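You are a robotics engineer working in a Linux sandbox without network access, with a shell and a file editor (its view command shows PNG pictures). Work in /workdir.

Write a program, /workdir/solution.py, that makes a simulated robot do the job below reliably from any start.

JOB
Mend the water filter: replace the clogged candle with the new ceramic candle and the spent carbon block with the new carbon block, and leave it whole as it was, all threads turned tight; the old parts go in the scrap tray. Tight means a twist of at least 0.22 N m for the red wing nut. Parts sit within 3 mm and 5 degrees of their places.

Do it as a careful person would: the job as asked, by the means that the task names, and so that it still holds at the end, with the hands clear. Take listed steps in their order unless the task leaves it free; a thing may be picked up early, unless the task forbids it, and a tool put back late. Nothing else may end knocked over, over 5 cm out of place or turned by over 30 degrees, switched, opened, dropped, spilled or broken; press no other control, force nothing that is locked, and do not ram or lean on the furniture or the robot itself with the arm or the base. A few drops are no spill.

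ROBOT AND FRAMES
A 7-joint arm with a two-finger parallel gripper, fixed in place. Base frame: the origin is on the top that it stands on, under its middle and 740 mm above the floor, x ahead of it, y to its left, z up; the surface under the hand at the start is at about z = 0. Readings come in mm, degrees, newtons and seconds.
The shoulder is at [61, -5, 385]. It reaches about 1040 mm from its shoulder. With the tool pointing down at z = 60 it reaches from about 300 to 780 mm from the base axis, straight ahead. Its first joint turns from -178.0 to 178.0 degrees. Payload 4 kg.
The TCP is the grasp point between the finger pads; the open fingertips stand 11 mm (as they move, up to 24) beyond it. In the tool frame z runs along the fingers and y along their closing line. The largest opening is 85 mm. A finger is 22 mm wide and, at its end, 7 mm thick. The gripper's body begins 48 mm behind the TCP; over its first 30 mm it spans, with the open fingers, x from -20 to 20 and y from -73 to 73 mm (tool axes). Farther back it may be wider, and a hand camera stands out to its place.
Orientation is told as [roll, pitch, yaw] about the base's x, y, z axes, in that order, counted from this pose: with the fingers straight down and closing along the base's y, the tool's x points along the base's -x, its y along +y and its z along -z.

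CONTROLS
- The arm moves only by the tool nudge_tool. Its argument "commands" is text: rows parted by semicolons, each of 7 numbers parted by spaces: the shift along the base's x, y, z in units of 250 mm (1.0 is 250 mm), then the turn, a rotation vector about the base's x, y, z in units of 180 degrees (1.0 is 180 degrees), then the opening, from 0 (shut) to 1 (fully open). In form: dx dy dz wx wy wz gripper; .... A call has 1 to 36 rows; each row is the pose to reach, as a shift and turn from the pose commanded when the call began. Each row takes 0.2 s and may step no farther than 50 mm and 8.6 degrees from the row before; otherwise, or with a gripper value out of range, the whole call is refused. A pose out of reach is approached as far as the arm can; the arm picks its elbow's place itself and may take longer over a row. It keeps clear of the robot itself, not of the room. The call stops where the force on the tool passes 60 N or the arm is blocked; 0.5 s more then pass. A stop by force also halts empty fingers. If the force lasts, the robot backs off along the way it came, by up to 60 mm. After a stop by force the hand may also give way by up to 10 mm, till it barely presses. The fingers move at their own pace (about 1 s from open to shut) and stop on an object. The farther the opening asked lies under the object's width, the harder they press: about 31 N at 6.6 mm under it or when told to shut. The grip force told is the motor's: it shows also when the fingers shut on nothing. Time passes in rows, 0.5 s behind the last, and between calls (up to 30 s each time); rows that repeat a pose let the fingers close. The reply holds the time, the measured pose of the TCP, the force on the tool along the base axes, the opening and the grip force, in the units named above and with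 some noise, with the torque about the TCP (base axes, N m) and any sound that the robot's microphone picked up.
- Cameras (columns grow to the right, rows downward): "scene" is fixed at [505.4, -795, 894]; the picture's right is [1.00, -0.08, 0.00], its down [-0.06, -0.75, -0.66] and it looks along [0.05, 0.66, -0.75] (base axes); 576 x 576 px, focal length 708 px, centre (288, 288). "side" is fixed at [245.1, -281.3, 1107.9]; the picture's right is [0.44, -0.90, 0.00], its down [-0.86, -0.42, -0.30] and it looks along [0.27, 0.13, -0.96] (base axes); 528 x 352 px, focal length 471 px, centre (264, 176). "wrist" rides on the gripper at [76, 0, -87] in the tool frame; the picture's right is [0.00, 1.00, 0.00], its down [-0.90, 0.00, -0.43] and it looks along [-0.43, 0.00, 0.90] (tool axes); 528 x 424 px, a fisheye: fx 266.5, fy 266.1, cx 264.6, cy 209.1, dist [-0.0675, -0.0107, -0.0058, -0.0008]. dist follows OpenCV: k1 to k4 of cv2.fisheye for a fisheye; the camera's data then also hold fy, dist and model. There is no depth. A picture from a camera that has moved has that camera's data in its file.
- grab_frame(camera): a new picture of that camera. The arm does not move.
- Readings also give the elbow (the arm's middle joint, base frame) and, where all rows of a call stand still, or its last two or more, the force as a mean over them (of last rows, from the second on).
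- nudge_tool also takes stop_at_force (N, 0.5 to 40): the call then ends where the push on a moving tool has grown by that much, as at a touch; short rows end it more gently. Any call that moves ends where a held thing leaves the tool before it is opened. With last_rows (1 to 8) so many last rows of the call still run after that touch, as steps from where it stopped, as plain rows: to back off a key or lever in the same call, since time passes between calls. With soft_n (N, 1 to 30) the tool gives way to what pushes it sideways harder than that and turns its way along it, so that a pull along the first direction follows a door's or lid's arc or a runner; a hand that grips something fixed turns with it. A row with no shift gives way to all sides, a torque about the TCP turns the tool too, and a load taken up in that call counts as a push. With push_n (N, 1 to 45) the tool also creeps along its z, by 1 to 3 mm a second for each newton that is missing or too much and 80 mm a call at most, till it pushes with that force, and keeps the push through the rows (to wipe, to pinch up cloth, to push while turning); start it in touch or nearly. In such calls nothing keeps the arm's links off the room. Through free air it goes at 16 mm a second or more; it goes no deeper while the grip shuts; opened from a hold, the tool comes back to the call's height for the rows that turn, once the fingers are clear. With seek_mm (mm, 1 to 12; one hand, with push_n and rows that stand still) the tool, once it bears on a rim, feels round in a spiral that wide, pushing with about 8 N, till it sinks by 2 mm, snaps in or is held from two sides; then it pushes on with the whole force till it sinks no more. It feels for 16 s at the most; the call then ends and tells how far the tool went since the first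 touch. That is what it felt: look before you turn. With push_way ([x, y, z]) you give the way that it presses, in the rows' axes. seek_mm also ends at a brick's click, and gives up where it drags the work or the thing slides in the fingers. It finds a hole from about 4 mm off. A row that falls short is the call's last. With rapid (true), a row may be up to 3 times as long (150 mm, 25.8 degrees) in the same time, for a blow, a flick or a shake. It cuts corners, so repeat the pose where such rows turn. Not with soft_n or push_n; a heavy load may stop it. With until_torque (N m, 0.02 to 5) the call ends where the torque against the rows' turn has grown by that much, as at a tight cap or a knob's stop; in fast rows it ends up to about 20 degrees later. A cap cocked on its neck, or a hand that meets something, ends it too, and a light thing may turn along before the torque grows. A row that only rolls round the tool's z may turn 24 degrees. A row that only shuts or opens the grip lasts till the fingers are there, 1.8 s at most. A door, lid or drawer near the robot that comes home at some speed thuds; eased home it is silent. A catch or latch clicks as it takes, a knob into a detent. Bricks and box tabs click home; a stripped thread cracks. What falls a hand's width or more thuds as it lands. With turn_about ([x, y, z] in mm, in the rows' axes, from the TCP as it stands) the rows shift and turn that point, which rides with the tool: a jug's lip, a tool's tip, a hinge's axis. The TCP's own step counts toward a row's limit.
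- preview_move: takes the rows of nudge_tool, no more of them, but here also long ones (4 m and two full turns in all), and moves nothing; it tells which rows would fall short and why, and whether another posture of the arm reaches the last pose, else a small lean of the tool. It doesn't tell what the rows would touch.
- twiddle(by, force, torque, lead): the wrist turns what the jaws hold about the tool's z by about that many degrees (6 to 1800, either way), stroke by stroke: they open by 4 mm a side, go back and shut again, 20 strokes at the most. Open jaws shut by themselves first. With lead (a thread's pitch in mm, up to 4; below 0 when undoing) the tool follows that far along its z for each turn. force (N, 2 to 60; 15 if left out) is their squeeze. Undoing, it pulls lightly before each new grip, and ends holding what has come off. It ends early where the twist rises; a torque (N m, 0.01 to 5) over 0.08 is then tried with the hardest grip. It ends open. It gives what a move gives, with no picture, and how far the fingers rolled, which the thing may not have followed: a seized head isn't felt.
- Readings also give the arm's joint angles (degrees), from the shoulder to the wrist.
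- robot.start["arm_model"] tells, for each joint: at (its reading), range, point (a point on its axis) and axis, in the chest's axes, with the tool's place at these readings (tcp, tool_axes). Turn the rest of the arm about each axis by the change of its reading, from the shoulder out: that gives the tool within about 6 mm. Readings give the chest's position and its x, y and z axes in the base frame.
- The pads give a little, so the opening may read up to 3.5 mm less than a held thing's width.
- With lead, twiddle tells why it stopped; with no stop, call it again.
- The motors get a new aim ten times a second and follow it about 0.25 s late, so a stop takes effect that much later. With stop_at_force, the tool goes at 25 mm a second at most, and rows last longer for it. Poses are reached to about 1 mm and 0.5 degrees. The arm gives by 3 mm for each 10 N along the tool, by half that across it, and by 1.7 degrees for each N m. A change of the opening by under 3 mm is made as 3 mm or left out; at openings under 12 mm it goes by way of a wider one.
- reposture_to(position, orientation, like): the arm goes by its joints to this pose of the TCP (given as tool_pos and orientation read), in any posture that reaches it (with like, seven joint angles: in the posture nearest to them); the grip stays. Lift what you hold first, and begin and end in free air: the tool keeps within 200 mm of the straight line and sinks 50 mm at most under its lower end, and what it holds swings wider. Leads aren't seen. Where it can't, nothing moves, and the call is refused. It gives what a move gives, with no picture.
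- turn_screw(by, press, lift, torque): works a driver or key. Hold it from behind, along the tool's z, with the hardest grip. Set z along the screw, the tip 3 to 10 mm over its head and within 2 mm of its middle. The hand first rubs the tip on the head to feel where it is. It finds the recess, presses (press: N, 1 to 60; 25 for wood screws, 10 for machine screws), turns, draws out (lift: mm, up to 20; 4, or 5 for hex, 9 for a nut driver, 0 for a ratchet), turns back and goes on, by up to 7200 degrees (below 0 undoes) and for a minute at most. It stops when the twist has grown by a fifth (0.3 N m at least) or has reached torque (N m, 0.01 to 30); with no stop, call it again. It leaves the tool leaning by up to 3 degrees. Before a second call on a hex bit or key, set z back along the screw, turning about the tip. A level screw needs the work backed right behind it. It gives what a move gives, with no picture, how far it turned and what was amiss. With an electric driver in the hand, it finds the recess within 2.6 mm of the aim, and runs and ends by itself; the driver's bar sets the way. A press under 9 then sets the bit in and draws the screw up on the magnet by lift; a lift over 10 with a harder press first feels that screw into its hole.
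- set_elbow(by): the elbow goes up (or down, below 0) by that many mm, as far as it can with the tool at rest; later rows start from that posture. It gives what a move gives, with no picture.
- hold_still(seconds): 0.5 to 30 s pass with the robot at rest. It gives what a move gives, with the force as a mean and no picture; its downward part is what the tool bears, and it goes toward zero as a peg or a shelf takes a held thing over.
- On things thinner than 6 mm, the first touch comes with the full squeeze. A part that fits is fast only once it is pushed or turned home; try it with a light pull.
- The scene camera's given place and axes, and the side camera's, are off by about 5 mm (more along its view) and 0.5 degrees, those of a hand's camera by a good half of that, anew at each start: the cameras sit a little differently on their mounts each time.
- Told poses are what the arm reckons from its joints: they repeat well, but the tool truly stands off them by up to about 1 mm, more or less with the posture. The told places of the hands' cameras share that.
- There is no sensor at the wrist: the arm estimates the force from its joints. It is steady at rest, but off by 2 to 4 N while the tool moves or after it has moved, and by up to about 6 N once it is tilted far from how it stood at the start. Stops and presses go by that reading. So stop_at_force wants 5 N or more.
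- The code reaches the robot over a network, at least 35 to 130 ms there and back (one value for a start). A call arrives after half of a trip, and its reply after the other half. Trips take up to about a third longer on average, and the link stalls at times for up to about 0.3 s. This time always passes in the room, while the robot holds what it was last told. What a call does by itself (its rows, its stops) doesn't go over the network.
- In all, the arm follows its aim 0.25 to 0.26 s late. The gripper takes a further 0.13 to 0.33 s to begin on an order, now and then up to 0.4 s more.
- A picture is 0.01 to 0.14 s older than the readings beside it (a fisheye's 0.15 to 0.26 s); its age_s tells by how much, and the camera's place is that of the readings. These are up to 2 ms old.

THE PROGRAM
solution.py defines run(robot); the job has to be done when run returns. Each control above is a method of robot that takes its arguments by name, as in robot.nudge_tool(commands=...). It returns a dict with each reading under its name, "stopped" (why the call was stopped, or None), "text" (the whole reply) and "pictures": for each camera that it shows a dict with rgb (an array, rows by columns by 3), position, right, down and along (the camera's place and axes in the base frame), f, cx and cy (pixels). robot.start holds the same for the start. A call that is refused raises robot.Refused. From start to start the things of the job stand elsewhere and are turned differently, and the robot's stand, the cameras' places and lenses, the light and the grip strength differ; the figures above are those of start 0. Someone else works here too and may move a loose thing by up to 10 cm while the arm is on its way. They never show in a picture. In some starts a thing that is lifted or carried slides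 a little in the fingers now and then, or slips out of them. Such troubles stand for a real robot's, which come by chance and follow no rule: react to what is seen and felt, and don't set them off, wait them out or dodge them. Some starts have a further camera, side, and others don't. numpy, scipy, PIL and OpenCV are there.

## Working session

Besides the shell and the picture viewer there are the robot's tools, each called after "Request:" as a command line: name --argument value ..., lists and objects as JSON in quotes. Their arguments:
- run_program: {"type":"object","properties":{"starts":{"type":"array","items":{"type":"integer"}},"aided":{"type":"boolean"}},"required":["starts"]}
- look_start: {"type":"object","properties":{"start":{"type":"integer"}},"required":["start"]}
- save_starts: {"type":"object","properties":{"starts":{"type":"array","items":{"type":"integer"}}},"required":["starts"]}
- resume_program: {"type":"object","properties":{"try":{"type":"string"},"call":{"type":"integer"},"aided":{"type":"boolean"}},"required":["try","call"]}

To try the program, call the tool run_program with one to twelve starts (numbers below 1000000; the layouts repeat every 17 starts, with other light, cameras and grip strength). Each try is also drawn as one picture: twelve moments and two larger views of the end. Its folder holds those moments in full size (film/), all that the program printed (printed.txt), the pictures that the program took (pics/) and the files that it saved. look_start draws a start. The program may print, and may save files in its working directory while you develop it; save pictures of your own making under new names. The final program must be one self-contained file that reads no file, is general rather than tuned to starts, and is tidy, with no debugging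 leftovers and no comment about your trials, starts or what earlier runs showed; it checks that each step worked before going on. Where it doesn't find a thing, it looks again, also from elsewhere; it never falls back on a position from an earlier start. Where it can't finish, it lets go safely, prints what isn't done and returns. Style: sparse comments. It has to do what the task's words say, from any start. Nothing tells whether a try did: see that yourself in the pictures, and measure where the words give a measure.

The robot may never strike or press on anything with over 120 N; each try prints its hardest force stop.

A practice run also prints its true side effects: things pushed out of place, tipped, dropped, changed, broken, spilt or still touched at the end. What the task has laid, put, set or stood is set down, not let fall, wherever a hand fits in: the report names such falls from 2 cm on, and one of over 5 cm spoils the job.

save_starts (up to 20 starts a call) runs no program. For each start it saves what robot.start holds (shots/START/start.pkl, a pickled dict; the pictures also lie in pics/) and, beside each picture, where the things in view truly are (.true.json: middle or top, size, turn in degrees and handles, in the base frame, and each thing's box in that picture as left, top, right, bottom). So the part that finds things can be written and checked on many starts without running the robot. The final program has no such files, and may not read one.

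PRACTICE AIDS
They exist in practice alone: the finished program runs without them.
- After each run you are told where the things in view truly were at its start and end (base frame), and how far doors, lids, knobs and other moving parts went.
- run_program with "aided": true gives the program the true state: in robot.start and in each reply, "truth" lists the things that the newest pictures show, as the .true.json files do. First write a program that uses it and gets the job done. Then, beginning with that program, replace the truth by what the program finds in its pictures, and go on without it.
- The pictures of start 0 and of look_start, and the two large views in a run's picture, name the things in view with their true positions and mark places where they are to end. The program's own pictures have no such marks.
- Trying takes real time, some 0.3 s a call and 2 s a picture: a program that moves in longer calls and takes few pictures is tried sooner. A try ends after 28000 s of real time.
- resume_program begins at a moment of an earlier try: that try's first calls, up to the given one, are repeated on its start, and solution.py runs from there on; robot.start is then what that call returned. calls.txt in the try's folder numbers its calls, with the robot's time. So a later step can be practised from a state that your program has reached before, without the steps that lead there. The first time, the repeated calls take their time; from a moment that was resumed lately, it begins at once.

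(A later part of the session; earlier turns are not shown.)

```bash
cd /workdir && cat src/c_hand.py src/d_plan.py
```

```text
# ---------------------------------------------------------------- moving

TOLD_AXES = np.diag([-1.0, 1.0, -1.0])
ABOVE_ALL = TALLEST + 100


class Hand:
    """Moves the arm, and keeps track of its pose and of what it holds."""

    def __init__(self, robot, room):
        self.robot, self.room = robot, room
        self.read(robot.start)
        self.aim = self.pose
        self.opening = min(self.gap, 85.0)
        self.held = self.grip = None

    def read(self, reply):
        self.pose = shift(*reply["tool_pos"])
        self.pose[:3, :3] = Rotation.from_euler("xyz", reply["orientation"], degrees=True).as_matrix() @ TOLD_AXES
        self.joints = np.array(reply["joint angles"], float)
        self.gap = reply["finger_gap"]
        self.twist = reply["moment"][2]
        self.stopped = reply["stopped"]

    def spin(self):
        """How far the hand is rolled from the middle of its range."""
        return wrap(bearing(self.aim[:2, 0]) - azimuth(self.aim[:3, 3]))

    def settle(self, target):
        """Note where a move ended; True if it got there."""
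        arrived = not self.stopped and norm(self.pose[:3, 3] - target[:3, 3]) < 5
        self.aim = target if arrived else self.pose
        if self.held:
            if self.gap < self.held.hold.width - 5:
                self.lose()
            self.held.pose = self.pose @ self.grip
        return arrived

    def lose(self):
        part, self.held = self.held, None
        part.pose = self.pose @ self.grip
        raise Slipped("the %s slipped out" % part.name)

    def rows(self, steps, **options):
        """steps are (shift, rotation vector) from the commanded pose."""
        text = "; ".join(" ".join("%.5f" % v for v in (*np.divide(d, 250), *np.divide(w, 180), self.opening / 85))
                         for d, w in steps)
        try:
            self.read(self.robot.nudge_tool(commands=text, **options))
        except self.robot.Refused as refusal:
            raise Setback("a move was refused (%s)" % refusal)

    def line(self, target, step=30.0, angle=8.0, **options):
        """Go straight to a pose; True if nothing stopped the hand."""
        start = self.aim
        d = target[:3, 3] - start[:3, 3]
        w = Rotation.from_matrix(target[:3, :3] @ start[:3, :3].T).as_rotvec(degrees=True)
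        n = int(np.clip(np.ceil(max(norm(d) / step, norm(w) / angle)), 1, 36))
        self.rows([(d * k / n, w * k / n) for k in range(1, n + 1)], **options)
        arrived = self.settle(target)
        if not arrived and "stop_at_force" in options and norm(d) > 0:
            self.aim = shift(*unit(d) * (unit(d) @ (self.pose[:3, 3] - target[:3, 3]))) @ target
        return arrived

    def feel(self, target, force=7.0):
        return self.line(target, step=5.0, stop_at_force=force)

    def roll(self, angle, rise=0.0, step=22.5, **options):
        """Turn about the upright through the TCP."""
        p = self.aim[:3, 3]
        target = shift(*p) @ shift(z=rise) @ rz(angle) @ shift(*-p) @ self.aim
        n = int(np.ceil(max(abs(angle) / step, min(abs(rise) / 0.5, abs(angle) / 8)))) or 1
        self.rows([((0, 0, rise * k / n), (0, 0, angle * k / n)) for k in range(1, n + 1)], **options)
        return self.settle(target)

    def open(self, gap):
        if abs(gap - self.opening) > 1:
            self.opening = gap
            self.rows([((0, 0, 0), (0, 0, 0))])
            if self.stopped:
                self.aim = self.pose

    def come_to_rest(self):
        for _ in range(6):
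            before = self.pose
            self.read(self.robot.hold_still(seconds=0.5))
            if norm(self.pose[:3, 3] - before[:3, 3]) < 0.4:
                break
        self.settle(self.aim)

    def rise_to(self, z):
        for raised in lifted(self.aim, z):
            self.line(raised, step=20)

    def mean_twist(self, count=8):
        twists = []
        for _ in range(count):
            self.read(self.robot.hold_still(seconds=0.5))
            twists.append(self.twist)
        return np.mean(twists)

    def take(self, part):
        """Note that the fingers hold a part, which lines it up between them."""
        grip = inv(self.pose) @ part.pose
        if part is self.room.bar:
            grip = rz(90 - (bearing(grip[:2, 0]) + 90) % 180) @ grip
        self.held, self.grip = part, shift(y=-(grip @ part.hold.frame)[1, 3]) @ grip

    def release(self, gap):
        self.held = None
        self.open(gap)

    def balls(self):
        balls = hand_balls(self.gap)
        if self.held:
            load = self.held.balls()
            balls = np.vstack([balls, np.column_stack([apply(self.grip, load[:, :3]), load[:, 3]])])
        return balls

    def swing(self, target):
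        """Go to a pose by the joints; where the arm refuses that, follow the same way in rows."""
        goal = joints_for(target)
        told = Rotation.from_matrix(target[:3, :3] @ TOLD_AXES).as_euler("xyz", degrees=True)
        try:
            self.read(self.robot.reposture_to(position=target[:3, 3].tolist(), orientation=told.tolist(), like=goal.tolist()))
            arrived = self.settle(target)
        except self.robot.Refused:
            arrived = all(self.line(T) for T in joint_way(self.joints, goal, self.pose, 3)[0] + [target])
        if not arrived:
            raise Setback("the arm was stopped on its way")

    def route_cost(self, stops):
        """Cost of going through some poses: time, height and nearness to things."""
        q, here, poses, cost = self.joints, self.pose, [], 0.0
        for stop in stops:
            goal, line = joints_for(stop), here[:3, 3] - stop[:3, 3]
            if goal is None:
                return np.inf
            if upright_leg(here, stop):
                leg, span = [shift(*line * t) @ stop for t in np.linspace(1, 0, int(norm(line) / 20) + 2)[1:]], norm(line) / 8
                if joints_for(leg[len(leg) // 2]) is None:
                    return np.inf
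                usual = joints_for(here)
                goal = q if usual is None else goal + q - usual  # a straight move keeps the elbow's swing
            else:
                leg, span = joint_way(q, goal, here)
            off = np.array([T[:3, 3] for T in leg]) - stop[:3, 3]
            if norm(np.cross(off, unit(line))).max() > 170 or off[:, 2].min() < min(0, line[2]) - 40:
                return np.inf
            poses += leg
            cost += 1 + span / 20 + 0.3 * wrist_cost(goal)
            q, here = goal, stop
        clear = self.room.clearances(poses, self.balls(), skip=[self.held]).min(axis=0)
        ends = self.room.clearances([self.pose, stops[-1]], self.balls(), skip=[self.held]).min(axis=0)
        if clear.min() < min(6.0, ends.min() - 1.5):
            return np.inf
        height_cost = (0.05 if self.held else 0.005) * max(T[2, 3] for T in poses)
        return cost + height_cost + 0.03 * np.sum(np.maximum(22 - clear, 0) ** 2)

    def route_to(self, target):
        """The stops on a way through free air, no higher than need be."""
        routes = [[target]]
        for z in np.arange(min(self.pose[2, 3], target[2, 3]) + 30, 560, 35):
            first, last = lifted(self.aim, z), lifted(target, z)
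            routes += [first + [target], last + [target], first + last + [target]]
            for half in halfway(first[0] if first else self.aim, last[0] if last else target):
                routes += [first + [half] + last + [target], first + [half, target], [half] + last + [target]]
        costs = [self.route_cost(route) for route in routes]
        if min(costs) == np.inf:
            raise NoWay("there is no free way for the arm")
        return routes[int(np.argmin(costs))]

    def travel(self, target):
        if upright_leg(self.pose, target) and norm(self.pose[:3, 3] - target[:3, 3]) < 20:
            return self.line(target)
        if min(self.pose[2, 3], target[2, 3]) > ABOVE_ALL and not self.held:
            return self.swing(target)
        for _ in range(6):
            for stop in self.route_to(target):
                if upright_leg(self.pose, stop):
                    if not self.line(stop):
                        raise Setback("the arm was stopped on its way")
                elif self.route_cost([stop]) < np.inf:
                    self.swing(stop)
                else:
                    break
            else:
                return True
        raise NoWay("there is no free way for the arm")


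def lifted(T, z):
    """The pose raised to z and drawn into reach, as a list of at most one pose."""
    if z < T[2, 3] + 10:
        return []
    outward = np.append(unit(T[:2, 3] - SHOULDER[:2]), 0)
    for pull in (0, 20, -20, 45, -45, 80, -80, 130, 190, 260):
        raised = shift(*-pull * outward) @ up(T, z - T[2, 3])
        if joints_for(raised) is not None:
            return [raised]
    return []


def upright_leg(A, B):
    """Whether the way from one pose to the other is a steep, straight line."""
    d = B[:3, 3] - A[:3, 3]
    return np.abs(A[:3, :3] - B[:3, :3]).max() < 0.03 and norm(d[:2]) < abs(d[2]) + 10


def halfway(A, B):
    """Poses between two others: by the joints, and with the tool pointing down at their height."""
    a, b = joints_for(A), joints_for(B)
    if a is None or b is None:
        return []
    middle = tool_at((a + b) / 2)
    upright = shift(*middle[:2, 3], max(A[2, 3], B[2, 3])) @ pointing(azimuth(middle[:3, 3]) + (a[6] + b[6]) / 2)
    return [middle, upright]


def joint_way(q, goal, here, coarseness=1):
    """The tool's poses while the joints turn evenly to goal, and the largest turn."""
    error = here[:3, 3] - tool_at(q)[:3, 3]
    span = np.abs(goal - q).max()
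    n = int(max(norm(tool_at(goal)[:3, 3] - here[:3, 3]) / 20, span / 8) / coarseness) + 2
    return [shift(*error * (1 - t)) @ tool_at(q + (goal - q) * t) for t in np.linspace(0, 1, n)[1:]], span


def wrist_cost(q):
    """A wrist that is twisted sideways or stretched out makes for wide swings."""
    return 0.4 * max(abs(q[4]) - 25, 0) + 0.5 * max(25 - q[5], 0)


# ---------------------------------------------------------------- choosing grips

TILTS = sorted(range(-170, 181, 10), key=abs)
HOVER = 55.0


def grip_pose(hold, heading, tilt):
    """The tool's pose in the part's frame."""
    return rz(heading) @ hold.frame @ pointing(0, tilt) @ shift(z=-hold.reach)


def above_floor(part, hold, T):
    """The tool's pose, raised just enough for the fingertips to pass over what the part rests on."""
    corners = [(x, y, fingertip(hold.width)) for x in (-11, 11) for y in (-hold.width / 2 - 7, hold.width / 2 + 7)]
    floor = max(apply(part.pose, part.edges["point"])[:, 2].min(), 0.0)
    return up(T, max(0.0, floor + 2.0 - apply(T, corners)[:, 2].min()))


def pose_cost(room, part, hold, T, rise):
    """How awkward it is to have the open hand round the part at T, and to come and go from above."""
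    postures = [joints_for(up(T, dz)) for dz in (-4, 0, rise / 2, rise)]
    if any(q is None for q in postures) or np.abs(np.diff(postures, axis=0)).max() > 25:
        return np.inf
    poses = [up(T, dz) for dz in np.linspace(0, rise, 4)]
    clear = room.clearances(poses, hand_balls(hold.opening), skip=[part]).min(axis=1)
    if clear.min() < -1.5 or clear[-1] < 0.5:
        return np.inf
    q = postures[-1]
    nearness = 0.08 * np.sum(np.maximum(25 - clear[:-1], 0) ** 2) + 100 * max(0.5 - clear.min(), 0)
    return (nearness + 0.03 * abs(q[6]) + 0.3 * max(abs(q[6]) - 125, 0) + 0.3 * max(35 - q[3], 0)
            + 0.5 * max(postures[0][3] - 135, 0) + wrist_cost(q))


def rise_for(room, part, pose):
    """How far a part must go up from a pose to be free of the filter, the tray or the table."""
    on_base = apply(inv(room.base.pose), pose[:3, 3])
    if abs(on_base[0]) > 105 or abs(on_base[1]) > 62 or lean(pose) > 30:
        return HOVER
    clear_at = {Nut: ROD_TOP + 14, Bar: ROD_TOP + 14, Bell: 154.0}.get(type(part), SPIGOT_TOP + 25)
    return max(clear_at - pose[2, 3], 25.0)


def picks_for(room, part, hold, tilt):
    """The cost and the tool's pose for each heading at which a part can be taken as it lies."""
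    balls, picks = hand_balls(hold.opening), {}
    if np.any(distance_to(part.solids, apply(grip_pose(hold, 0, tilt), balls[:, :3])) < balls[:, 3]):
        return picks
    for heading in part.headings:
        wanted = part.pose @ grip_pose(hold, heading, tilt)
        T = above_floor(part, hold, wanted)
        lifted_by = T[2, 3] - wanted[2, 3]
        if lifted_by < 9 and T[2, 2] < 0.1:
            off_pad = max(hold.reach - lifted_by * T[2, 2] + 1 - fingertip(hold.width), 0)
            cost = pose_cost(room, part, hold, T, max(rise_for(room, part, part.pose), HOVER))
            picks[heading] = cost + 40 * abs(T[2, 1]) + 30 * off_pad, T
    return {heading: pick for heading, pick in picks.items() if pick[0] < np.inf}


def handy(room, part):
    """Whether the part can be taken nearly from above."""
    return any(cost < 40 for tilt in TILTS[:5] for cost, _ in picks_for(room, part, part.holds[0], tilt).values())


def plan_move(room, part, spots, tips=(), precise=False):
    """The cheapest move of a part to one of some spots, a list of (cost, pose): its hold, the tool's pose and the goal.

    The part ends upright or, at a cost, tipped. A precise move takes the usual hold, from above, and keeps the heading.
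    """
    rests = [(0, np.eye(4))] + [(100 + 3 * abs(tip), part.tipped(tip * side)) for tip in tips for side in (1, -1)]
    grips = itertools.product(part.holds[:2], TILTS[:5]) if precise else itertools.product(part.holds, TILTS)
    best, move = np.inf, None
    for grip_cost, hold, tilt in sorted(((hold.cost + 0.5 * abs(tilt), hold, tilt) for hold, tilt in grips), key=lambda grip: grip[0]):
        if grip_cost >= best:
            break
        picks = picks_for(room, part, hold, tilt)
        if not picks:
            continue
        easiest = min(picks, key=lambda heading: picks[heading][0])
        spins = part.headings if precise and part is room.bar else ANY_WAY
        for (rest_cost, rest), (spot_cost, spot), spin in itertools.product(rests, spots, spins):
            keep = precise and part.keeps_heading
            heading = spin if keep and spin in picks else easiest
            cost = grip_cost + rest_cost + spot_cost + picks[heading][0] + 40 * (keep and heading != spin)
            if cost >= best:
                continue
            pick, goal = picks[heading][1], spot @ rz(spin) @ rest @ rz(-heading)
            T = goal @ inv(part.pose) @ pick
            cost += pose_cost(room, part, hold, T, rise_for(room, part, goal)) if T[2, 2] < 0.1 else np.inf
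            if cost < np.inf:
                cost += 0.03 * abs(joints_for(T)[6] - joints_for(pick)[6])
            if cost < best:
                best, move = cost, (hold, pick, goal)
    return move
```

```bash
cd /workdir && cat src/e_job.py
```

```text
# ---------------------------------------------------------------- the job

NUT_OPENING = 52.0
NUT_PULL = 2.2
TIGHT = 0.38
MOST_SLIDE = 14.0


class Job:
    def __init__(self, robot):
        self.room = Room()
        self.hand = Hand(robot, self.room)
        self.eyes = Eyes(robot, self.hand, self.room)

    def steps(self):
        """Each step as its name, its part and an action that tells whether the step is done."""
        room = self.room
        moves = [("set out", part, "table") for part in room.new]
        moves += [("take off", part, "table") for part in [room.nut, room.bar] + room.bells]
        for old, new in zip(room.old, room.new):
            moves += [("scrap", old, "tray"), ("fit", new, "filter")]
        moves += [("put back", part, "filter") for part in room.bells + [room.bar, room.nut]]
        return ([("find the things", None, self.eyes.survey)]
                + [("%s the %s" % (verb, part.name), part, functools.partial(self.carry, part, place)) for verb, part, place in moves]
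                + [("tighten the wing nut", room.nut, self.tighten), ("check the result", None, self.inspect)])

    def persist(self, part, action):
        """Repeat an action till it is done; after a setback, get clear and find the part anew."""
        upset = False
        for _ in range(12):
            try:
                if upset:
                    self.get_clear()
                    if part:
                        self.eyes.find(part)
                upset = False
                if action():
                    return
            except Setback as setback:
                print("Setback: %s." % setback)
                upset = True
        raise GiveUp("it went wrong too often")

    def get_clear(self):
        """Put down what the hand holds, open it and raise it."""
        hand = self.hand
        if hand.held:
            self.set_down()
        hand.open(max(hand.opening, NUT_OPENING))
        hand.rise_to(max(hand.aim[2, 3] + HOVER, 250))

    def set_down(self):
        """Put the held part on the table or, failing that, lower it till it rests and let go."""
        hand, part = self.hand, self.hand.held
        try:
            self.lift(part)
            self.put(part, self.free_spot_for(part), "table")
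        except (Setback, GiveUp):
            with contextlib.suppress(Slipped):
                while hand.held and hand.feel(up(hand.aim, -100)):
                    pass
            hand.release(part.hold.opening)

    def whereabouts(self, part):
        room = self.room
        off = inv(room.seat(part)) @ part.pose
        highest = THREAD_TOP - NUT_SEAT + 3 if part is room.nut else 2.5
        if norm(off[:2, 3]) < 3 and -2.5 < off[2, 3] < highest and lean(off) < 5:
            return "filter"
        if all(room.holder(point) is room.tray for point in apply(part.pose, part.balls()[:, :3])):
            return "tray"
        is_free = room.holder(part.middle()) is None and part.standing()
        return "table" if is_free and (part not in room.new or handy(room, part)) else None

    def carry(self, part, place):
        """Move a part toward the table, the tray or its seat in the filter; True if it is there already."""
        if self.whereabouts(part) == place:
            return True
        if part is self.room.nut and self.whereabouts(part) == "filter":
            self.unscrew()
            self.put(part, self.free_spot_for(part), "table")
        else:
            self.put(part, *self.pick(part, place))
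        if part.standing():
            self.eyes.check(part)
        else:
            self.eyes.find(part)
        return False

    def plan(self, part, place):
        """A move and the place where it ends; where no grip suits both ends, that is a stop on the table."""
        room, move = self.room, None
        if place == "filter" and part.standing():
            move = plan_move(room, part, [(0, room.seat(part))], precise=True)
        elif place == "tray":
            move = plan_move(room, part, room.tray_spots(part))
        if move:
            return move, place
        move = plan_move(room, part, room.free_spots(part, 8 if part.standing() else 24), part.tips)
        if not move:
            raise GiveUp("the %s cannot be reached" % part.name)
        return move, "table"

    def free_spot_for(self, held):
        options = [(cost + pose_cost(self.room, held, held.hold, spot @ rz(spin) @ inv(self.hand.grip), HOVER), spot @ rz(spin))
                   for cost, spot in self.room.free_spots(held, 4) for spin in ANY_WAY]
        cost, goal = min(options, key=lambda option: option[0], default=(np.inf, None))
        if cost == np.inf:
            raise GiveUp("there is no room for the " + held.name)
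        return goal

    def pick(self, part, place):
        """Take a part and lift it free. Returns where it is to go: a pose and a place."""
        hand, eyes = self.hand, self.eyes
        for attempt in range(6):
            (part.hold, T, goal), target = self.plan(part, place)
            grip, holder = inv(part.pose) @ T, self.room.holder(goal[:3, 3])
            goal = goal if holder is None else inv(holder.pose) @ goal
            hand.open(part.hold.opening)
            hand.travel(up(T, HOVER))
            if eyes.check(part) > 8:
                continue
            T = above_floor(part, part.hold, part.pose @ grip)
            hand.travel(up(T, HOVER - 10))
            if not hand.feel(T):
                raise Setback("the hand met something on its way to the " + part.name)
            if eyes.confirm(part, [eyes.look()], 0.6 * SURE) or attempt > 2:
                break
            hand.rise_to(hand.aim[2, 3] + HOVER)
        else:
            raise Setback("the %s does not stay put" % part.name)
        better = above_floor(part, part.hold, part.pose @ grip)
        if norm(better[:3, 3] - T[:3, 3]) > 2:
            hand.feel(better)
        hand.open(0)
        if abs(hand.gap - part.hold.width) > 3.5:
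            hand.open(part.hold.opening)
            raise Setback("the fingers missed the " + part.name)
        hand.take(part)
        origin, taken = part.pose, hand.grip
        self.lift(part)
        if norm((hand.grip - taken)[:3, 3]) > MOST_SLIDE:
            self.lower(part, origin)
            raise Setback("the %s hangs too loosely" % part.name)
        return goal if holder is None else holder.pose @ goal, target

    def lift(self, part):
        """Raise the held part till it is seen to hang free."""
        free = part.pose[2, 3] + rise_for(self.room, part, part.pose)
        for _ in range(3):
            self.hand.line(up(self.hand.aim, free - part.pose[2, 3]), step=12)
            self.eyes.check_load()
            if part.pose[2, 3] > free - 4:
                break

    def lower(self, part, goal):
        """Lower the held part till it rests, let go and draw the hand up."""
        hand = self.hand
        if hand.feel(up(goal @ inv(hand.grip), -6)):
            hand.feel(up(hand.aim, -20))
        self.let_go(part, goal)

    def let_go(self, part, goal):
        hand = self.hand
        hand.release(part.hold.opening)
        part.pose = shift(*(part.pose - goal)[:2, 3]) @ goal
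        above = up(hand.aim, HOVER)
        hand.line(hand.aim @ shift(z=-10), step=10)
        hand.line(above, step=15)

    def put(self, part, goal, place):
        hand, room = self.hand, self.room
        if place == "filter" and part is room.nut:
            goal = up(goal, THREAD_TOP - NUT_SEAT)
        rise = rise_for(room, part, goal)
        holder = {"filter": room.base, "tray": room.tray}.get(place)
        for _ in range(4):
            hand.travel(up(goal, rise) @ inv(hand.grip))
            before = np.eye(4) if holder is None else holder.pose
            moved = self.eyes.check_load(holder)
            goal = goal if holder is None else holder.pose @ inv(before) @ goal
            if moved < 8:
                break
        hand.travel(up(goal, rise) @ inv(hand.grip))
        if place == "filter":
            self.insert(part, goal, rise)
        else:
            self.lower(part, goal)

    def insert(self, part, goal, rise):
        """Lower the held part into its seat; where it lands on a rim, try again a little shifted or turned."""
        hand = self.hand
        reach = {Nut: 1.0, Bar: 1.0, Bell: 2.0}.get(type(part), 3.0)

        def high():
            return part.pose[2, 3] - goal[2, 3]

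        start = rise - 8
        for dx, dy, _ in np.vstack([np.zeros(3), circle(1.2 * reach, 0, sides=6), circle(2.4 * reach, 0, sides=10)]):
            on_rod = part is self.room.bar and high() < 20
            aim = (goal @ rz(dx) if on_rod else shift(dx, dy) @ goal) @ inv(hand.grip)
            hand.line(up(aim, start), step=10)
            hand.feel(up(aim, -5))
            if high() > 2.5:
                self.eyes.check_load()
            if part is self.room.bar and 2.5 < high() < 12:
                hand.feel(up(hand.aim, -high() - 7), 16)
            if high() < 2.5:
                return self.let_go(part, goal)
            start = high() + 4
            hand.line(up(hand.aim, 4), step=10)
        raise Setback("the %s does not go into its seat" % part.name)

    def reach_nut(self, way):
        """Put the open fingers round the nut's hub, with room for a stroke either way round."""
        hand, nut = self.hand, self.room.nut
        hand.open(NUT_OPENING)
        for _ in range(4):
            ahead = azimuth(nut.pose[:3, 3])
            spin = (bearing(nut.pose[:2, 0]) - ahead + 90 + 50 * way) % 180 - 90 - 50 * way
            x, y = self.room.base.pose[:2, 3]
            T = shift(x, y, nut.pose[2, 3]) @ grip_pose(nut.hold, ahead + spin, 0)
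            hand.travel(up(T, 40))
            if self.eyes.check(nut) < 2 and norm(hand.pose[:2, 3] - (x, y)) < 3:
                break
        if self.whereabouts(nut) != "filter" or not hand.feel(T):
            raise Setback("the hand does not get round the wing nut")

    def pinch_nut(self):
        self.hand.open(0)
        if not 12 < self.hand.gap < 24:
            raise Setback("the fingers missed the wing nut")

    def turn_nut(self, angle, pull=0.0, **options):
        """Turn the pinched nut and follow its thread; True if nothing stopped the hand."""
        hand, nut = self.hand, self.room.nut
        before = hand.spin()
        rise = np.clip(nut.pose[2, 3] + PITCH * angle / 360, NUT_SEAT, THREAD_TOP) - nut.pose[2, 3]
        arrived = hand.roll(angle, rise + pull, **options)
        nut.pose = up(nut.pose, rise) @ rz(hand.spin() - before)
        return arrived

    def unscrew(self):
        """Turn the nut under a light pull, half a turn at a time, till it follows the pull."""
        hand, nut = self.hand, self.room.nut
        self.reach_nut(1)
        for _ in range(24):
            self.pinch_nut()
            aim, height = hand.aim[2, 3] - nut.pose[2, 3], hand.pose[2, 3] - nut.pose[2, 3]
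            self.turn_nut(90 - hand.spin(), NUT_PULL)
            if hand.pose[2, 3] - nut.pose[2, 3] - height > 0.5 * NUT_PULL:
                hand.roll(-15, NUT_PULL, step=5)
                hand.roll(15, step=5)
                if hand.pose[2, 3] - nut.pose[2, 3] - height > 1.3 * NUT_PULL:
                    break
            hand.line(up(hand.aim, nut.pose[2, 3] + aim - hand.aim[2, 3]))
            hand.open(NUT_OPENING)
            hand.roll(-180)
        else:
            raise GiveUp("the nut does not come free")
        nut.pose = hand.pose @ inv(grip_pose(nut.hold, 0, 0))
        hand.take(nut)
        hand.roll(-90, 10)
        self.lift(nut)

    def tighten(self):
        """Run the nut down in half turns, and the last of its thread in small steps."""
        hand, nut = self.hand, self.room.nut
        if not self.carry(nut, "filter"):
            return False
        self.reach_nut(-1)
        for _ in range(24):
            angle = 90 + hand.spin()
            if nut.pose[2, 3] - NUT_SEAT > PITCH * (0.6 + angle / 360):
                self.pinch_nut()
                if not self.turn_nut(-angle, until_torque=0.7):
                    raise Setback("the wing nut sticks")
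            elif self.careful_stroke(angle):
                hand.line(up(hand.aim, HOVER), step=15)
                return True
            hand.open(NUT_OPENING)
            hand.roll(180)
        raise GiveUp("the nut does not get tight")

    def careful_stroke(self, angle):
        """Turn in small steps; True, with the fingers open, once the nut has resisted enough."""
        hand = self.hand
        rest = hand.mean_twist()
        self.pinch_nut()
        count = int(np.ceil(angle / 10))
        for _ in range(count):
            self.turn_nut(-angle / count, step=5)
            if hand.twist - rest > TIGHT:
                loaded = hand.mean_twist()
                if loaded - rest > TIGHT:
                    hand.open(NUT_OPENING)
                    rest = hand.mean_twist()
                    if loaded - rest > TIGHT:
                        return True
                    self.pinch_nut()
        return False

    def inspect(self):
        """A last look at the clamp and into the tray; an old part that has left the tray goes back in."""
        room, eyes = self.room, self.eyes
        self.hand.open(85)
        for holder, parts in ((room.base, [room.nut, room.bar]), (room.tray, room.old)):
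            views = [view for heading in (-60, 60) for view in eyes.look_at(holder.middle(), 250, heading)]
            eyes.confirm(holder, views)
            for part in parts:
                if not eyes.confirm(part, views, 0.6 * SURE):
                    eyes.find(part)
        if any(self.whereabouts(part) != "filter" for part in (room.nut, room.bar)):
            raise GiveUp("the clamp is out of place")
        return all(self.carry(part, "tray") for part in room.old)


def run(robot):
    job = Job(robot)
    steps = job.steps()
    for n, (_, part, action) in enumerate(steps):
        try:
            job.persist(part, action)
        except GiveUp as trouble:
            with contextlib.suppress(Setback):
                job.get_clear()
            print("Stopped: %s. Not done: %s." % (trouble, "; ".join(name for name, _, _ in steps[n:])))
            return
    print("The filter is mended.")
```

```bash
cd /workdir && cat src/c_view.py
```

```text
# ---------------------------------------------------------------- pictures

EDGE_WAYS = 12


def ramp(x, low, high):
    return np.clip((x - low) / (high - low), 0, 1)


def blur(image, sigma):
    return cv2.GaussianBlur(image, (0, 0), sigma)


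def pick_out(image, at):
    """Values of a picture at any array of pixel places; zero outside it."""
    return map_coordinates(image, [at[..., 1], at[..., 0]], order=1, output=float)


def as_bytes(shares):
    return np.round(255 * shares).astype(np.uint8)


def colour_maps(rgb):
    """How much each pixel looks like each material. Colours are told relative to the table's wood."""
    r, g, b = np.moveaxis(blur(rgb, 0.7) + 4, -1, 0)
    red, yellow = np.log(r / g), np.log(g / b)
    likely = (red > 0.17) & (red < 0.45) & (yellow > 0.33) & (yellow < 0.6) & (g > 70) & (r < 250)
    wood = [np.median(c[likely]) for c in (red, yellow, g)] if likely.sum() > 500 else [0.26, 0.44, 135.0]
    red, yellow, light = red - wood[0], yellow - wood[1], g / wood[2]
    red = np.where(r > 252, np.maximum(red, np.minimum(0.6 * yellow + 0.08, 0)), red)
    grey = ramp(red, -0.45, -0.35) * ramp(yellow, -0.65, -0.55)
    return {
        "wood": ramp(np.abs(red), 0.11, 0.07) * ramp(np.abs(yellow), 0.15, 0.09) * ramp(light, 0.38, 0.5),
        "pale": ramp(red + yellow, -0.12, -0.25) * grey * ramp(light, 0.6, 0.8),
        "grey": ramp(red + yellow, -0.08, -0.2) * grey * ramp(light, 0.25, 0.4),
        "glass": ramp(red, -0.05, -0.09) * ramp(red, -0.24, -0.17) * ramp(yellow, -0.3, -0.2) * ramp(light, 0.5, 0.7),
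        "dark": ramp(light, 0.55, 0.38) * ramp(red, 0.2, 0.1) * grey,
        "brown": ramp(light, 0.85, 0.65) * ramp(red, 0.02, 0.1) * ramp(red, 0.6, 0.45) * ramp(yellow, -0.25, -0.15),
        "blue": ramp(yellow, -0.45, -0.62) * ramp(red, -0.25, -0.4),
        "green": ramp(red, -0.35, -0.5) * ramp(yellow, -0.4, -0.25),
        "red": ramp(red - 0.6 * yellow, 0.4, 0.6) * ramp(red, 0.3, 0.45),
        "orange": ramp(red, 0.17, 0.3) * ramp(yellow, -0.08, 0.02) * ramp(light, 0.25, 0.35)}


def edge_maps(rgb):
    """Two maps of squared gradients, which together tell the strength of edges in any direction."""
    image = blur(rgb, 0.8)
    grey = image.mean(axis=2, keepdims=True)
    image = np.dstack([grey, 1.6 * (image - grey)])
    gain = 160 / (blur(grey[..., 0], 3) + 30)
    gx, gy = (gain[..., None] * cv2.Scharr(image, -1, dx, 1 - dx, scale=1 / 32) for dx in (1, 0))
    return (gx * gx - gy * gy).sum(axis=2), 2 * (gx * gy).sum(axis=2)


def edge_strength(gradients, nx, ny):
    return np.sqrt(np.maximum(gradients[0] * (nx * nx - ny * ny) + gradients[1] * (2 * nx * ny), 0))


def way_of(normals):
    return np.round(np.arctan2(normals[..., 1], normals[..., 0]) * EDGE_WAYS / np.pi).astype(int) % EDGE_WAYS


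def firm(edge):
    return ramp(edge, 1.5, 7.0)


class View:
    """A picture with its camera, taken with the tool at a pose and its fingers at a gap."""

    def __init__(self, picture, tool, gap, mount=np.eye(4)):
        self.lens, self.fixed = picture, "dist" not in picture
        balls = hand_balls(gap)
        balls = balls if self.fixed else balls[balls[:, 2] > -80]
        self.hand = np.column_stack([apply(tool, balls[:, :3]), balls[:, 3] + 1.5])
        self.told = shift(*picture["position"])
        axes = np.column_stack([picture["right"], picture["down"], picture["along"]])
        self.told[:3, :3] = Rotation.from_matrix(axes).as_matrix()
        self.mount(mount)
        rgb = np.asarray(picture["rgb"], np.float32)
        self.maps = {name: as_bytes(shares) for name, shares in colour_maps(rgb).items()}
        self.gradients = edge_maps(rgb)
        edges = (firm(edge_strength(self.gradients, nx, ny)) for nx, ny, _ in circle(1, 0, sides=2 * EDGE_WAYS).tolist()[:EDGE_WAYS])
        self.wide_edges = np.array([as_bytes(blur(cv2.dilate(edge, disc(1)), 1.0)) for edge in edges])
        self.lit = np.ones(rgb.shape[:2], np.uint8)
        if not self.fixed:
            v, u = np.indices(rgb.shape[:2])
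            self.lit *= np.hypot(u - picture["cx"], v - picture["cy"]) < 0.94 * picture["f"]
        self.unhidden = self.lit.copy()
        sizes = 1.15 * picture["f"] * self.hand[:, 3] / norm(self.hand[:, :3] - self.position)
        for (u, v), size in zip(np.clip(self.project(self.hand[:, :3]), -1e4, 1e4), sizes):
            cv2.circle(self.unhidden, (int(u), int(v)), int(size) + 2, 0, -1)

    def mount(self, offset):
        """Set how far the hand's camera stands off its told pose."""
        self.camera = self.told if self.fixed else self.told @ offset
        self.position = self.camera[:3, 3]

    def project(self, points, nudge=np.eye(4)):
        lens = self.lens
        x, y, z = np.moveaxis(apply(inv(self.camera @ nudge), points), -1, 0)
        if self.fixed:
            scale = 1 / np.maximum(z, 1e-3)
        else:
            r = np.maximum(np.hypot(x, y), 1e-9)
            t = np.minimum(np.arctan2(r, z), 1.35)
            scale = t * np.polyval([*lens["dist"][::-1], 1], t * t) / r
        return np.stack([lens["cx"] + lens["f"] * scale * x, lens["cy"] + lens.get("fy", lens["f"]) * scale * y], axis=-1)

    def sample(self, name, points):
        return pick_out(self.maps[name], self.project(points)) / 255

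    def uncovered(self, things):
        """The pixels that show neither the hand nor one of some things."""
        mask = np.ones_like(self.unhidden)
        for thing in things:
            at = np.clip(self.project(apply(thing.pose, thing.edges["point"])), -1e4, 1e4)
            cv2.fillConvexPoly(mask, cv2.convexHull(at.astype(np.int32)), 0)
        return cv2.erode(mask, disc(2)) * self.unhidden

    def sees(self, points, screens):
        """Which points lie in the picture, hidden neither by the hand nor by screens: (thing, pose, margin)."""
        rays, far = unit(self.position - points), norm(self.position - points)
        seen = pick_out(self.lit, self.project(points)) > 0.99
        to_balls = self.hand[:, :3] - points[:, None]
        along = np.clip(np.einsum("nbi,ni->nb", to_balls, rays), 0, None)
        seen &= np.all(norm(to_balls - along[..., None] * rays[:, None]) > self.hand[:, 3], axis=1)
        steps = np.minimum(np.arange(4.0, 260.0, 6.0), far[:, None])
        way = (points[:, None] + steps[..., None] * rays[:, None]).reshape(-1, 3)
        for thing, pose, margin in screens:
            seen &= distance_to(thing.screen, apply(inv(pose), way)).reshape(steps.shape).min(axis=1) > margin
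        return seen


# ---------------------------------------------------------------- fitting outlines

def nudge(step):
    """A small motion from three shifts and three turns."""
    T = shift(*step[:3])
    T[:3, :3] = Rotation.from_rotvec(step[3:], degrees=True).as_matrix()
    return T


class Outline:
    """The edges that a thing at a pose shows in a view."""

    def __init__(self, view, thing, pose, others):
        edges = thing.edges
        eye = apply(inv(pose), view.position) - edges["point"]
        front = np.einsum("nfi,ni->nf", edges["faces"], eye) > 0
        edges = edges[(front[:, 0] != front[:, 1]) | (edges["marked"] & front[:, 0])]
        screens = [(thing, pose, -2.5)] + [(other, other.pose, 0.5) for other in others]
        edges = edges[view.sees(apply(pose, edges["point"]), screens)]
        self.view, self.points, self.tangents, self.colours = view, edges["point"], edges["tangent"], edges["colour"]

    def pixels(self, poses):
        """Places and normals in the picture, for one pose or a stack of them."""
        axes = np.swapaxes(poses[..., :3, :3], -1, -2)
        points = self.points @ axes + poses[..., None, :3, 3]
        at = self.view.project(points)
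        along = unit(self.view.project(points + self.tangents @ axes) - at)
        return at, np.stack([-along[..., 1], along[..., 0]], axis=-1)

    def tint(self, at, normals):
        """How well the colour beside each place suits its edge."""
        suits = np.ones(at.shape[:-1])
        for name in set(self.colours) - {"any"}:
            mine, image = self.colours == name, self.view.maps[name]
            a, b = (pick_out(image, at[..., mine, :] + side * normals[..., mine, :]) / 255 for side in (-2.2, 2.2))
            suits[..., mine] = 0.25 + 0.75 * np.maximum(a, b) * (1 - 0.6 * np.minimum(a, b))
        return suits

    def support(self, poses):
        """For each pose, how much of the outline lies on edges of the right colour."""
        at, normals = self.pixels(poses)
        maps = self.view.wide_edges
        u, v = (np.clip(np.round(at[..., k]).astype(int), 0, maps.shape[2 - k] - 1) for k in (0, 1))
        return (maps[way_of(normals), v, u] * self.tint(at, normals)).sum(axis=-1) / 255

    def match(self, pose, reach):
        """The likeliest edge across each point: its place, its normal and its weight."""
        at, normals = self.pixels(pose)
        steps = np.arange(-2.5 * reach - 1, 2.5 * reach + 1.01, 0.5)
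        places = at + steps[:, None, None] * normals
        edge = edge_strength([pick_out(image, places) for image in self.view.gradients], *normals.T)
        before, here, after = edge[:-2], edge[1:-1], edge[2:]
        weight = (here >= before) * (here > after) * firm(here) * (here / (here + 5)) ** 0.5
        weight = weight * self.tint(places[1:-1], np.broadcast_to(normals, places[1:-1].shape))
        best = np.argmax(weight * np.exp(-0.5 * (steps[1:-1, None] / reach) ** 2), axis=0), np.arange(len(at))
        bend = np.minimum(before[best] - 2 * here[best] + after[best], -1e-6)
        offset = steps[1:-1][best[0]] + np.clip(0.25 * (before[best] - after[best]) / bend, -0.5, 0.5)
        return at + offset[:, None] * normals, normals, weight[best]


def fit(views, thing, pose, others, frame, slack, mount_slack=np.zeros(6), reaches=(3, 2, 1.5, 1.2, 1.2)):
    """Pull a pose onto the edges in the views.

    slack tells how far it may be off in each of the six ways of frame; mount_slack the same for the camera.
    Returns the pose, the camera's motion and the share of the outline that was found, in its weakest direction.
    """
    slack = np.concatenate([slack, mount_slack])
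    ways, step = np.diag(slack)[slack > 0], np.zeros(np.count_nonzero(slack))

    def state(step):
        move = step @ ways
        return frame @ nudge(move[:6]) @ inv(frame) @ pose, nudge(move[6:])

    for reach in reaches:
        now, camera = state(step)
        moved = [copy.copy(view) for view in views]
        for view in moved:
            view.mount(inv(view.told) @ view.camera @ camera)
        outlines = [Outline(view, thing, now, others) for view in moved]
        found = [(o, *o.match(now, reach)) for o in outlines if len(o.points)]
        if not found:
            return pose, np.eye(4), 0.0

        def misses(step):
            T, C = state(step)
            return np.concatenate([((o.view.project(apply(T, o.points), inv(camera) @ C) - at) * normals).sum(axis=1)
                                   for o, at, normals, _ in found])

        miss, trust = misses(step), np.concatenate([weight for *_, weight in found])
        J = np.column_stack([(misses(step + 0.01 * d) - miss) / 0.01 for d in np.eye(len(step))])
        left = miss
        for scale in (reach, 0.6 * reach, 0.5 * reach):
            weight = trust / (1 + (left / scale) ** 2)
            change = -np.linalg.solve(J.T * weight @ J + np.eye(len(step)), J.T * weight @ miss + step)
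            left = miss + J @ change
        step = step + change
    across = (np.concatenate([normals for _, _, normals, _ in found]) @ circle(1, 0)[:18, :2].T) ** 4
    return (*state(step), np.min(trust * np.exp(-(left / 1.5) ** 2) @ across / (across.sum(axis=0) + 1)))


# ---------------------------------------------------------------- searching

SEARCH_CELL = 5.0


def marks_at(thing, pose):
    """Where which colour speaks for or against a thing at a pose: (colour, point, weight)."""
    ways = circle(1, 0, sides=12)
    outline = apply(pose, thing.edges["point"]) * (1, 1, 0)
    ring = outline[np.argmax(outline @ ways.T, axis=0)] + 16 * ways
    return ([(colour, apply(pose, point), 1 / len(thing.marks)) for colour, point in thing.marks]
            + [(thing.marks[0][0], point, -0.8 / len(ring)) for point in ring] + [("wood", point, 0.2 / len(ring)) for point in ring])


def colour_search(views, thing, known, toll):
    """For each way of lying, the poses on the table where the colours suit a thing best, less a toll by place."""
    grid = np.moveaxis(np.mgrid[-550:1150:SEARCH_CELL, -1050:1050:SEARCH_CELL, :1][..., 0], 0, -1)
    masks = [view.uncovered(known) for view in views]

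    @functools.cache
    def plane(colour, z):
        sums = np.zeros(grid.shape[:2] + (2,), np.float32)
        for view, mask in zip(views, masks):
            at = cv2.resize(view.project(grid[:-1:2, :-1:2] + (SEARCH_CELL / 2, SEARCH_CELL / 2, z)), grid.shape[1::-1])
            sums += cv2.remap(np.dstack([view.maps[colour] * mask, 255 * mask]), np.float32(at), None, cv2.INTER_LINEAR)
        return sums[..., 0] / (sums[..., 1] + 100)

    def score(pose):
        cells = [(colour, np.round(point / SEARCH_CELL).astype(int), weight) for colour, point, weight in marks_at(thing, pose)]
        return sum(weight * np.roll(plane(colour, z * SEARCH_CELL), (-i, -j), (0, 1)) for colour, (i, j, z), weight in cells).ravel()

    points, found = grid.reshape(-1, 3), []
    tolls = toll(points)
    for rest in thing.rests()[:2]:
        turns = [0] if thing.is_round and lean(rest) < 20 else range(0, 360, 10)
        scores = np.array([score(rz(a) @ rest) for a in turns])
        cost = tolls - scores.max(axis=0)
        found += [shift(*points[i]) @ rz(turns[np.argmax(scores[:, i])]) @ rest for i in lowest_apart(cost, points, 35, 6)]
    return found


def colour_share(views, thing, pose, others):
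    """How well the marks of a thing that are in sight show their colours."""
    colours, points = zip(*thing.marks)
    points, screens = apply(pose, points), [(other, other.pose, 0.5) for other in others]
    values = [view.sample(colours[k], points[k:k + 1])[0] for view in views for k in np.flatnonzero(view.sees(points, screens))]
    return np.mean(values) if values else 0.0


def align(views, thing, pose, others, frame, ways, slack):
    """Try poses on a grid along some of the six ways of frame, and fit the best. Returns it and its share."""
    step = max(min(norm(view.position - thing.middle(pose)) for view in views) / 130, 1.2)
    size = norm(apply(inv(frame) @ pose, thing.edges["point"])).max()
    grids = [[0] if way not in ways else step * np.arange(-6, 7) if way < 3 else np.degrees(step / size) * np.arange(-4, 5)
             for way in range(6)]
    moves = np.array(list(itertools.product(*grids)), float)
    trials = frame @ stack(Rotation.from_rotvec(moves[:, 3:], degrees=True), moves[:, :3]) @ inv(frame) @ pose
    support = sum(Outline(view, thing, pose, others).support(trials) for view in views)
    best = trials[np.argmax((support + 1) * (1 - 0.01 * norm(moves[:, :3]) / step))]
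    pose, _, share = fit(views, thing, best, others, best @ inv(pose) @ frame, slack)
    return pose, share


def align_flat(views, thing, pose, others):
    """Align a thing that rests on something level."""
    turns = not (thing.is_round and lean(pose) < 20)
    return align(views, thing, pose, others, shift(*thing.middle(pose)), (0, 1, 5) if turns else (0, 1), [3, 3, 0, 0, 0, 4 * turns])


def rating_of(views, room, thing, pose, share):
    return 0.0 if room.taken_by_twin(thing, pose) else share * ramp(colour_share(views, thing, pose, room.things([thing])), 0, 0.2)


def rate(views, room, thing, pose):
    """Align a resting thing. Returns how well it then suits the views, and its pose."""
    pose, share = align_flat(views, thing, pose, room.things([thing]))
    return rating_of(views, room, thing, pose, share), pose


def best_of(rated):
    return max(rated, key=lambda item: item[0])


def rate_held(views, room, part, tool):
    """Align a part between the pads, where it may have slid down or swivelled. Returns its share and its pose."""
    others, spin = room.things([part]), 0 if part.is_round else 3
    frame = tool @ shift(z=part.hold.reach) @ ry(bearing(-tool[2, [2, 0]]))
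    starts = [shift(*frame[:3, 2] * slide) @ part.pose @ rz(angle) for slide in part.slides for angle in part.spins]
    fits = [align(views, part, T, others, frame, (0, 2), [2, 0.5, 4, 0, 0, spin]) for T in starts]
    pose, share = max(fits, key=lambda found: found[1] - 0.003 * norm((found[0] - part.pose)[:3, 3]))
    swivelled, better = align(views, part, pose, others, frame, (0, 2, 4), [2, 0.5, 4, 0, 2, spin])
    return (better, swivelled) if better > share + 0.1 else (share, pose)


def guesses(views, room, thing):
    """The likeliest poses of a thing anywhere on the table, in the tray or in the filter, the best first."""
    others, is_part = room.things([thing]), thing in room.parts
    views = [view for view in views if not (is_part and view.fixed)]
    if not views:
        return []

    def toll(points):
        away = 0 if thing.pose is None else norm((points - thing.middle())[..., :2])
        return 0.6 * is_part * ramp(map_value(room.to_edge, points), 20, -50) + 0.2 * ramp(away, 120, 500)

    def taken(points):
        return np.min([other.distance(points + (0, 0, 20)) for other in others], axis=0) < 5

    poses = colour_search(views, thing, room.things([thing, room.stand, room.tray]), lambda points: toll(points) + taken(points))
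    poses += [thing.turned(T, ry(180)) for T in poses if lean(T) > 45]
    if thing.pose is not None:
        poses.append(shift(*thing.pose[:2, 3]) @ rz(bearing(thing.pose[:2, 0])))
    if is_part:
        poses = [up(T, TRAY_FLOOR * (room.holder(thing.middle(T)) is room.tray)) for T in poses] + room.perches(thing)
    rated = [rate(views, room, thing, T) for T in poses]
    worth = [rating * (0.5 + colour_share(views, thing, T, others)) * (1 - toll(thing.middle(T)[None])[0]) for rating, T in rated]
    cost = np.where(np.greater(worth, 0.05), np.negative(worth), np.inf)
    return [rated[i][1] for i in lowest_apart(cost, np.array([thing.middle(T) for _, T in rated]), 15, 3)]


# ---------------------------------------------------------------- parts that lie anyhow

def radius_of(part):
    return norm(part.edges["point"] - (0, 0, part.height / 2)).max()


def jolted(rng, part, poses, spread):
    """Each pose shifted and turned at random, so that the part's ends move by about spread."""
    turns, shifts = rng.normal(size=(2, len(poses), 3)) * spread
    return part.turned(poses, stack(Rotation.from_rotvec(turns / radius_of(part)), shifts))


def tumbled_poses(rng, views, room, part, near):
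    """Poses in any attitude near a point, in which a part touches something and its marks show their colours."""
    others = room.things([part, room.stand])
    maps = {colour: [view.maps[colour] * view.uncovered([t for t in others if t.marks[0][0] == colour]) / 255 for view in views]
            for colour in dict(part.marks)}

    def shown(colour, points):
        return np.array([pick_out(image, view.project(points)) for view, image in zip(views, maps[colour])])

    def score(poses):
        clear = room.clearances(poses, part.balls(), [part]).min(axis=0)
        colours = [shown(colour, poses[:, :3, :3] @ point + poses[:, :3, 3]) for colour, point in part.marks]
        return np.mean(colours, axis=(0, 1)) - 0.01 * np.maximum(np.abs(clear + 4) - 6, 0)

    points = rng.uniform((-110, -110, 0), (110, 110, 250), (200000, 3)) + near * (1, 1, 0)
    weights = {colour: np.prod(shown(colour, points) + 0.01, axis=0) for colour in maps}
    count = 30000 // len(part.marks)
    poses = np.concatenate([stack(Rotation.random(count, rng), rng.choice(points, count, p=weights[colour] / weights[colour].sum()))
                            @ inv(shift(*point)) for colour, point in part.marks])
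    scores = score(poses)
    for spread in np.geomspace(0.15, 0.03, 10) * radius_of(part):
        kept = np.argsort(-scores)[:3000]
        trials = jolted(rng, part, poses[kept], spread)
        new = score(trials)
        poses, scores = np.where((new > scores[kept])[:, None, None], trials, poses[kept]), np.maximum(new, scores[kept])
    ends = np.hstack([poses[:, :3, 3], poses[:, :3, 3] + poses[:, :3, 2] * part.height])
    return poses[lowest_apart(-scores, ends, 0.45 * radius_of(part), 18)]


def rate_free(rng, views, room, part, pose):
    """Align a part in all six ways. Returns how well it then suits the views, and its pose."""
    for spread in (4, 2.5, 1.5):
        trials = jolted(rng, part, np.tile(pose, (300, 1, 1)), spread * np.linspace(0, 1, 300)[:, None] ** 0.3)
        pose = trials[np.argmax(sum(Outline(view, part, pose, []).support(trials) for view in views))]
    slack = [4, 4, 4, 8, 8, 0 if part.is_round else 8]
    pose, _, share = fit(views, part, pose, room.things([part]), pose @ shift(z=part.height / 2), slack)
    return rating_of(views, room, part, pose, share), pose


def locate(views, room, part, guess):
    """The rating and the pose of a part near a guess. A level rest or its seat is preferred to an odd pose."""
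    rng = np.random.default_rng(0)
    rated = [rate_free(rng, views, room, part, T) for T in tumbled_poses(rng, views, room, part, part.middle(guess))]
    for _ in range(2):
        pose = best_of(rated)[1]
        rated += [rate_free(rng, views, room, part, part.turned(pose, rx(roll))) for roll in (0, 0, 45, -45, 90, -90, 180)]
    rating, pose = best_of(rated)
    if part is room.bar and lean(pose) > 90:
        pose = part.turned(pose, rx(180))
    plain = best_of([rate(views, room, part, T) for T in [guess] + room.rests_near(part, pose) + room.perches(part)])
    return plain if plain[0] > rating - 0.08 else (rating, pose)
```

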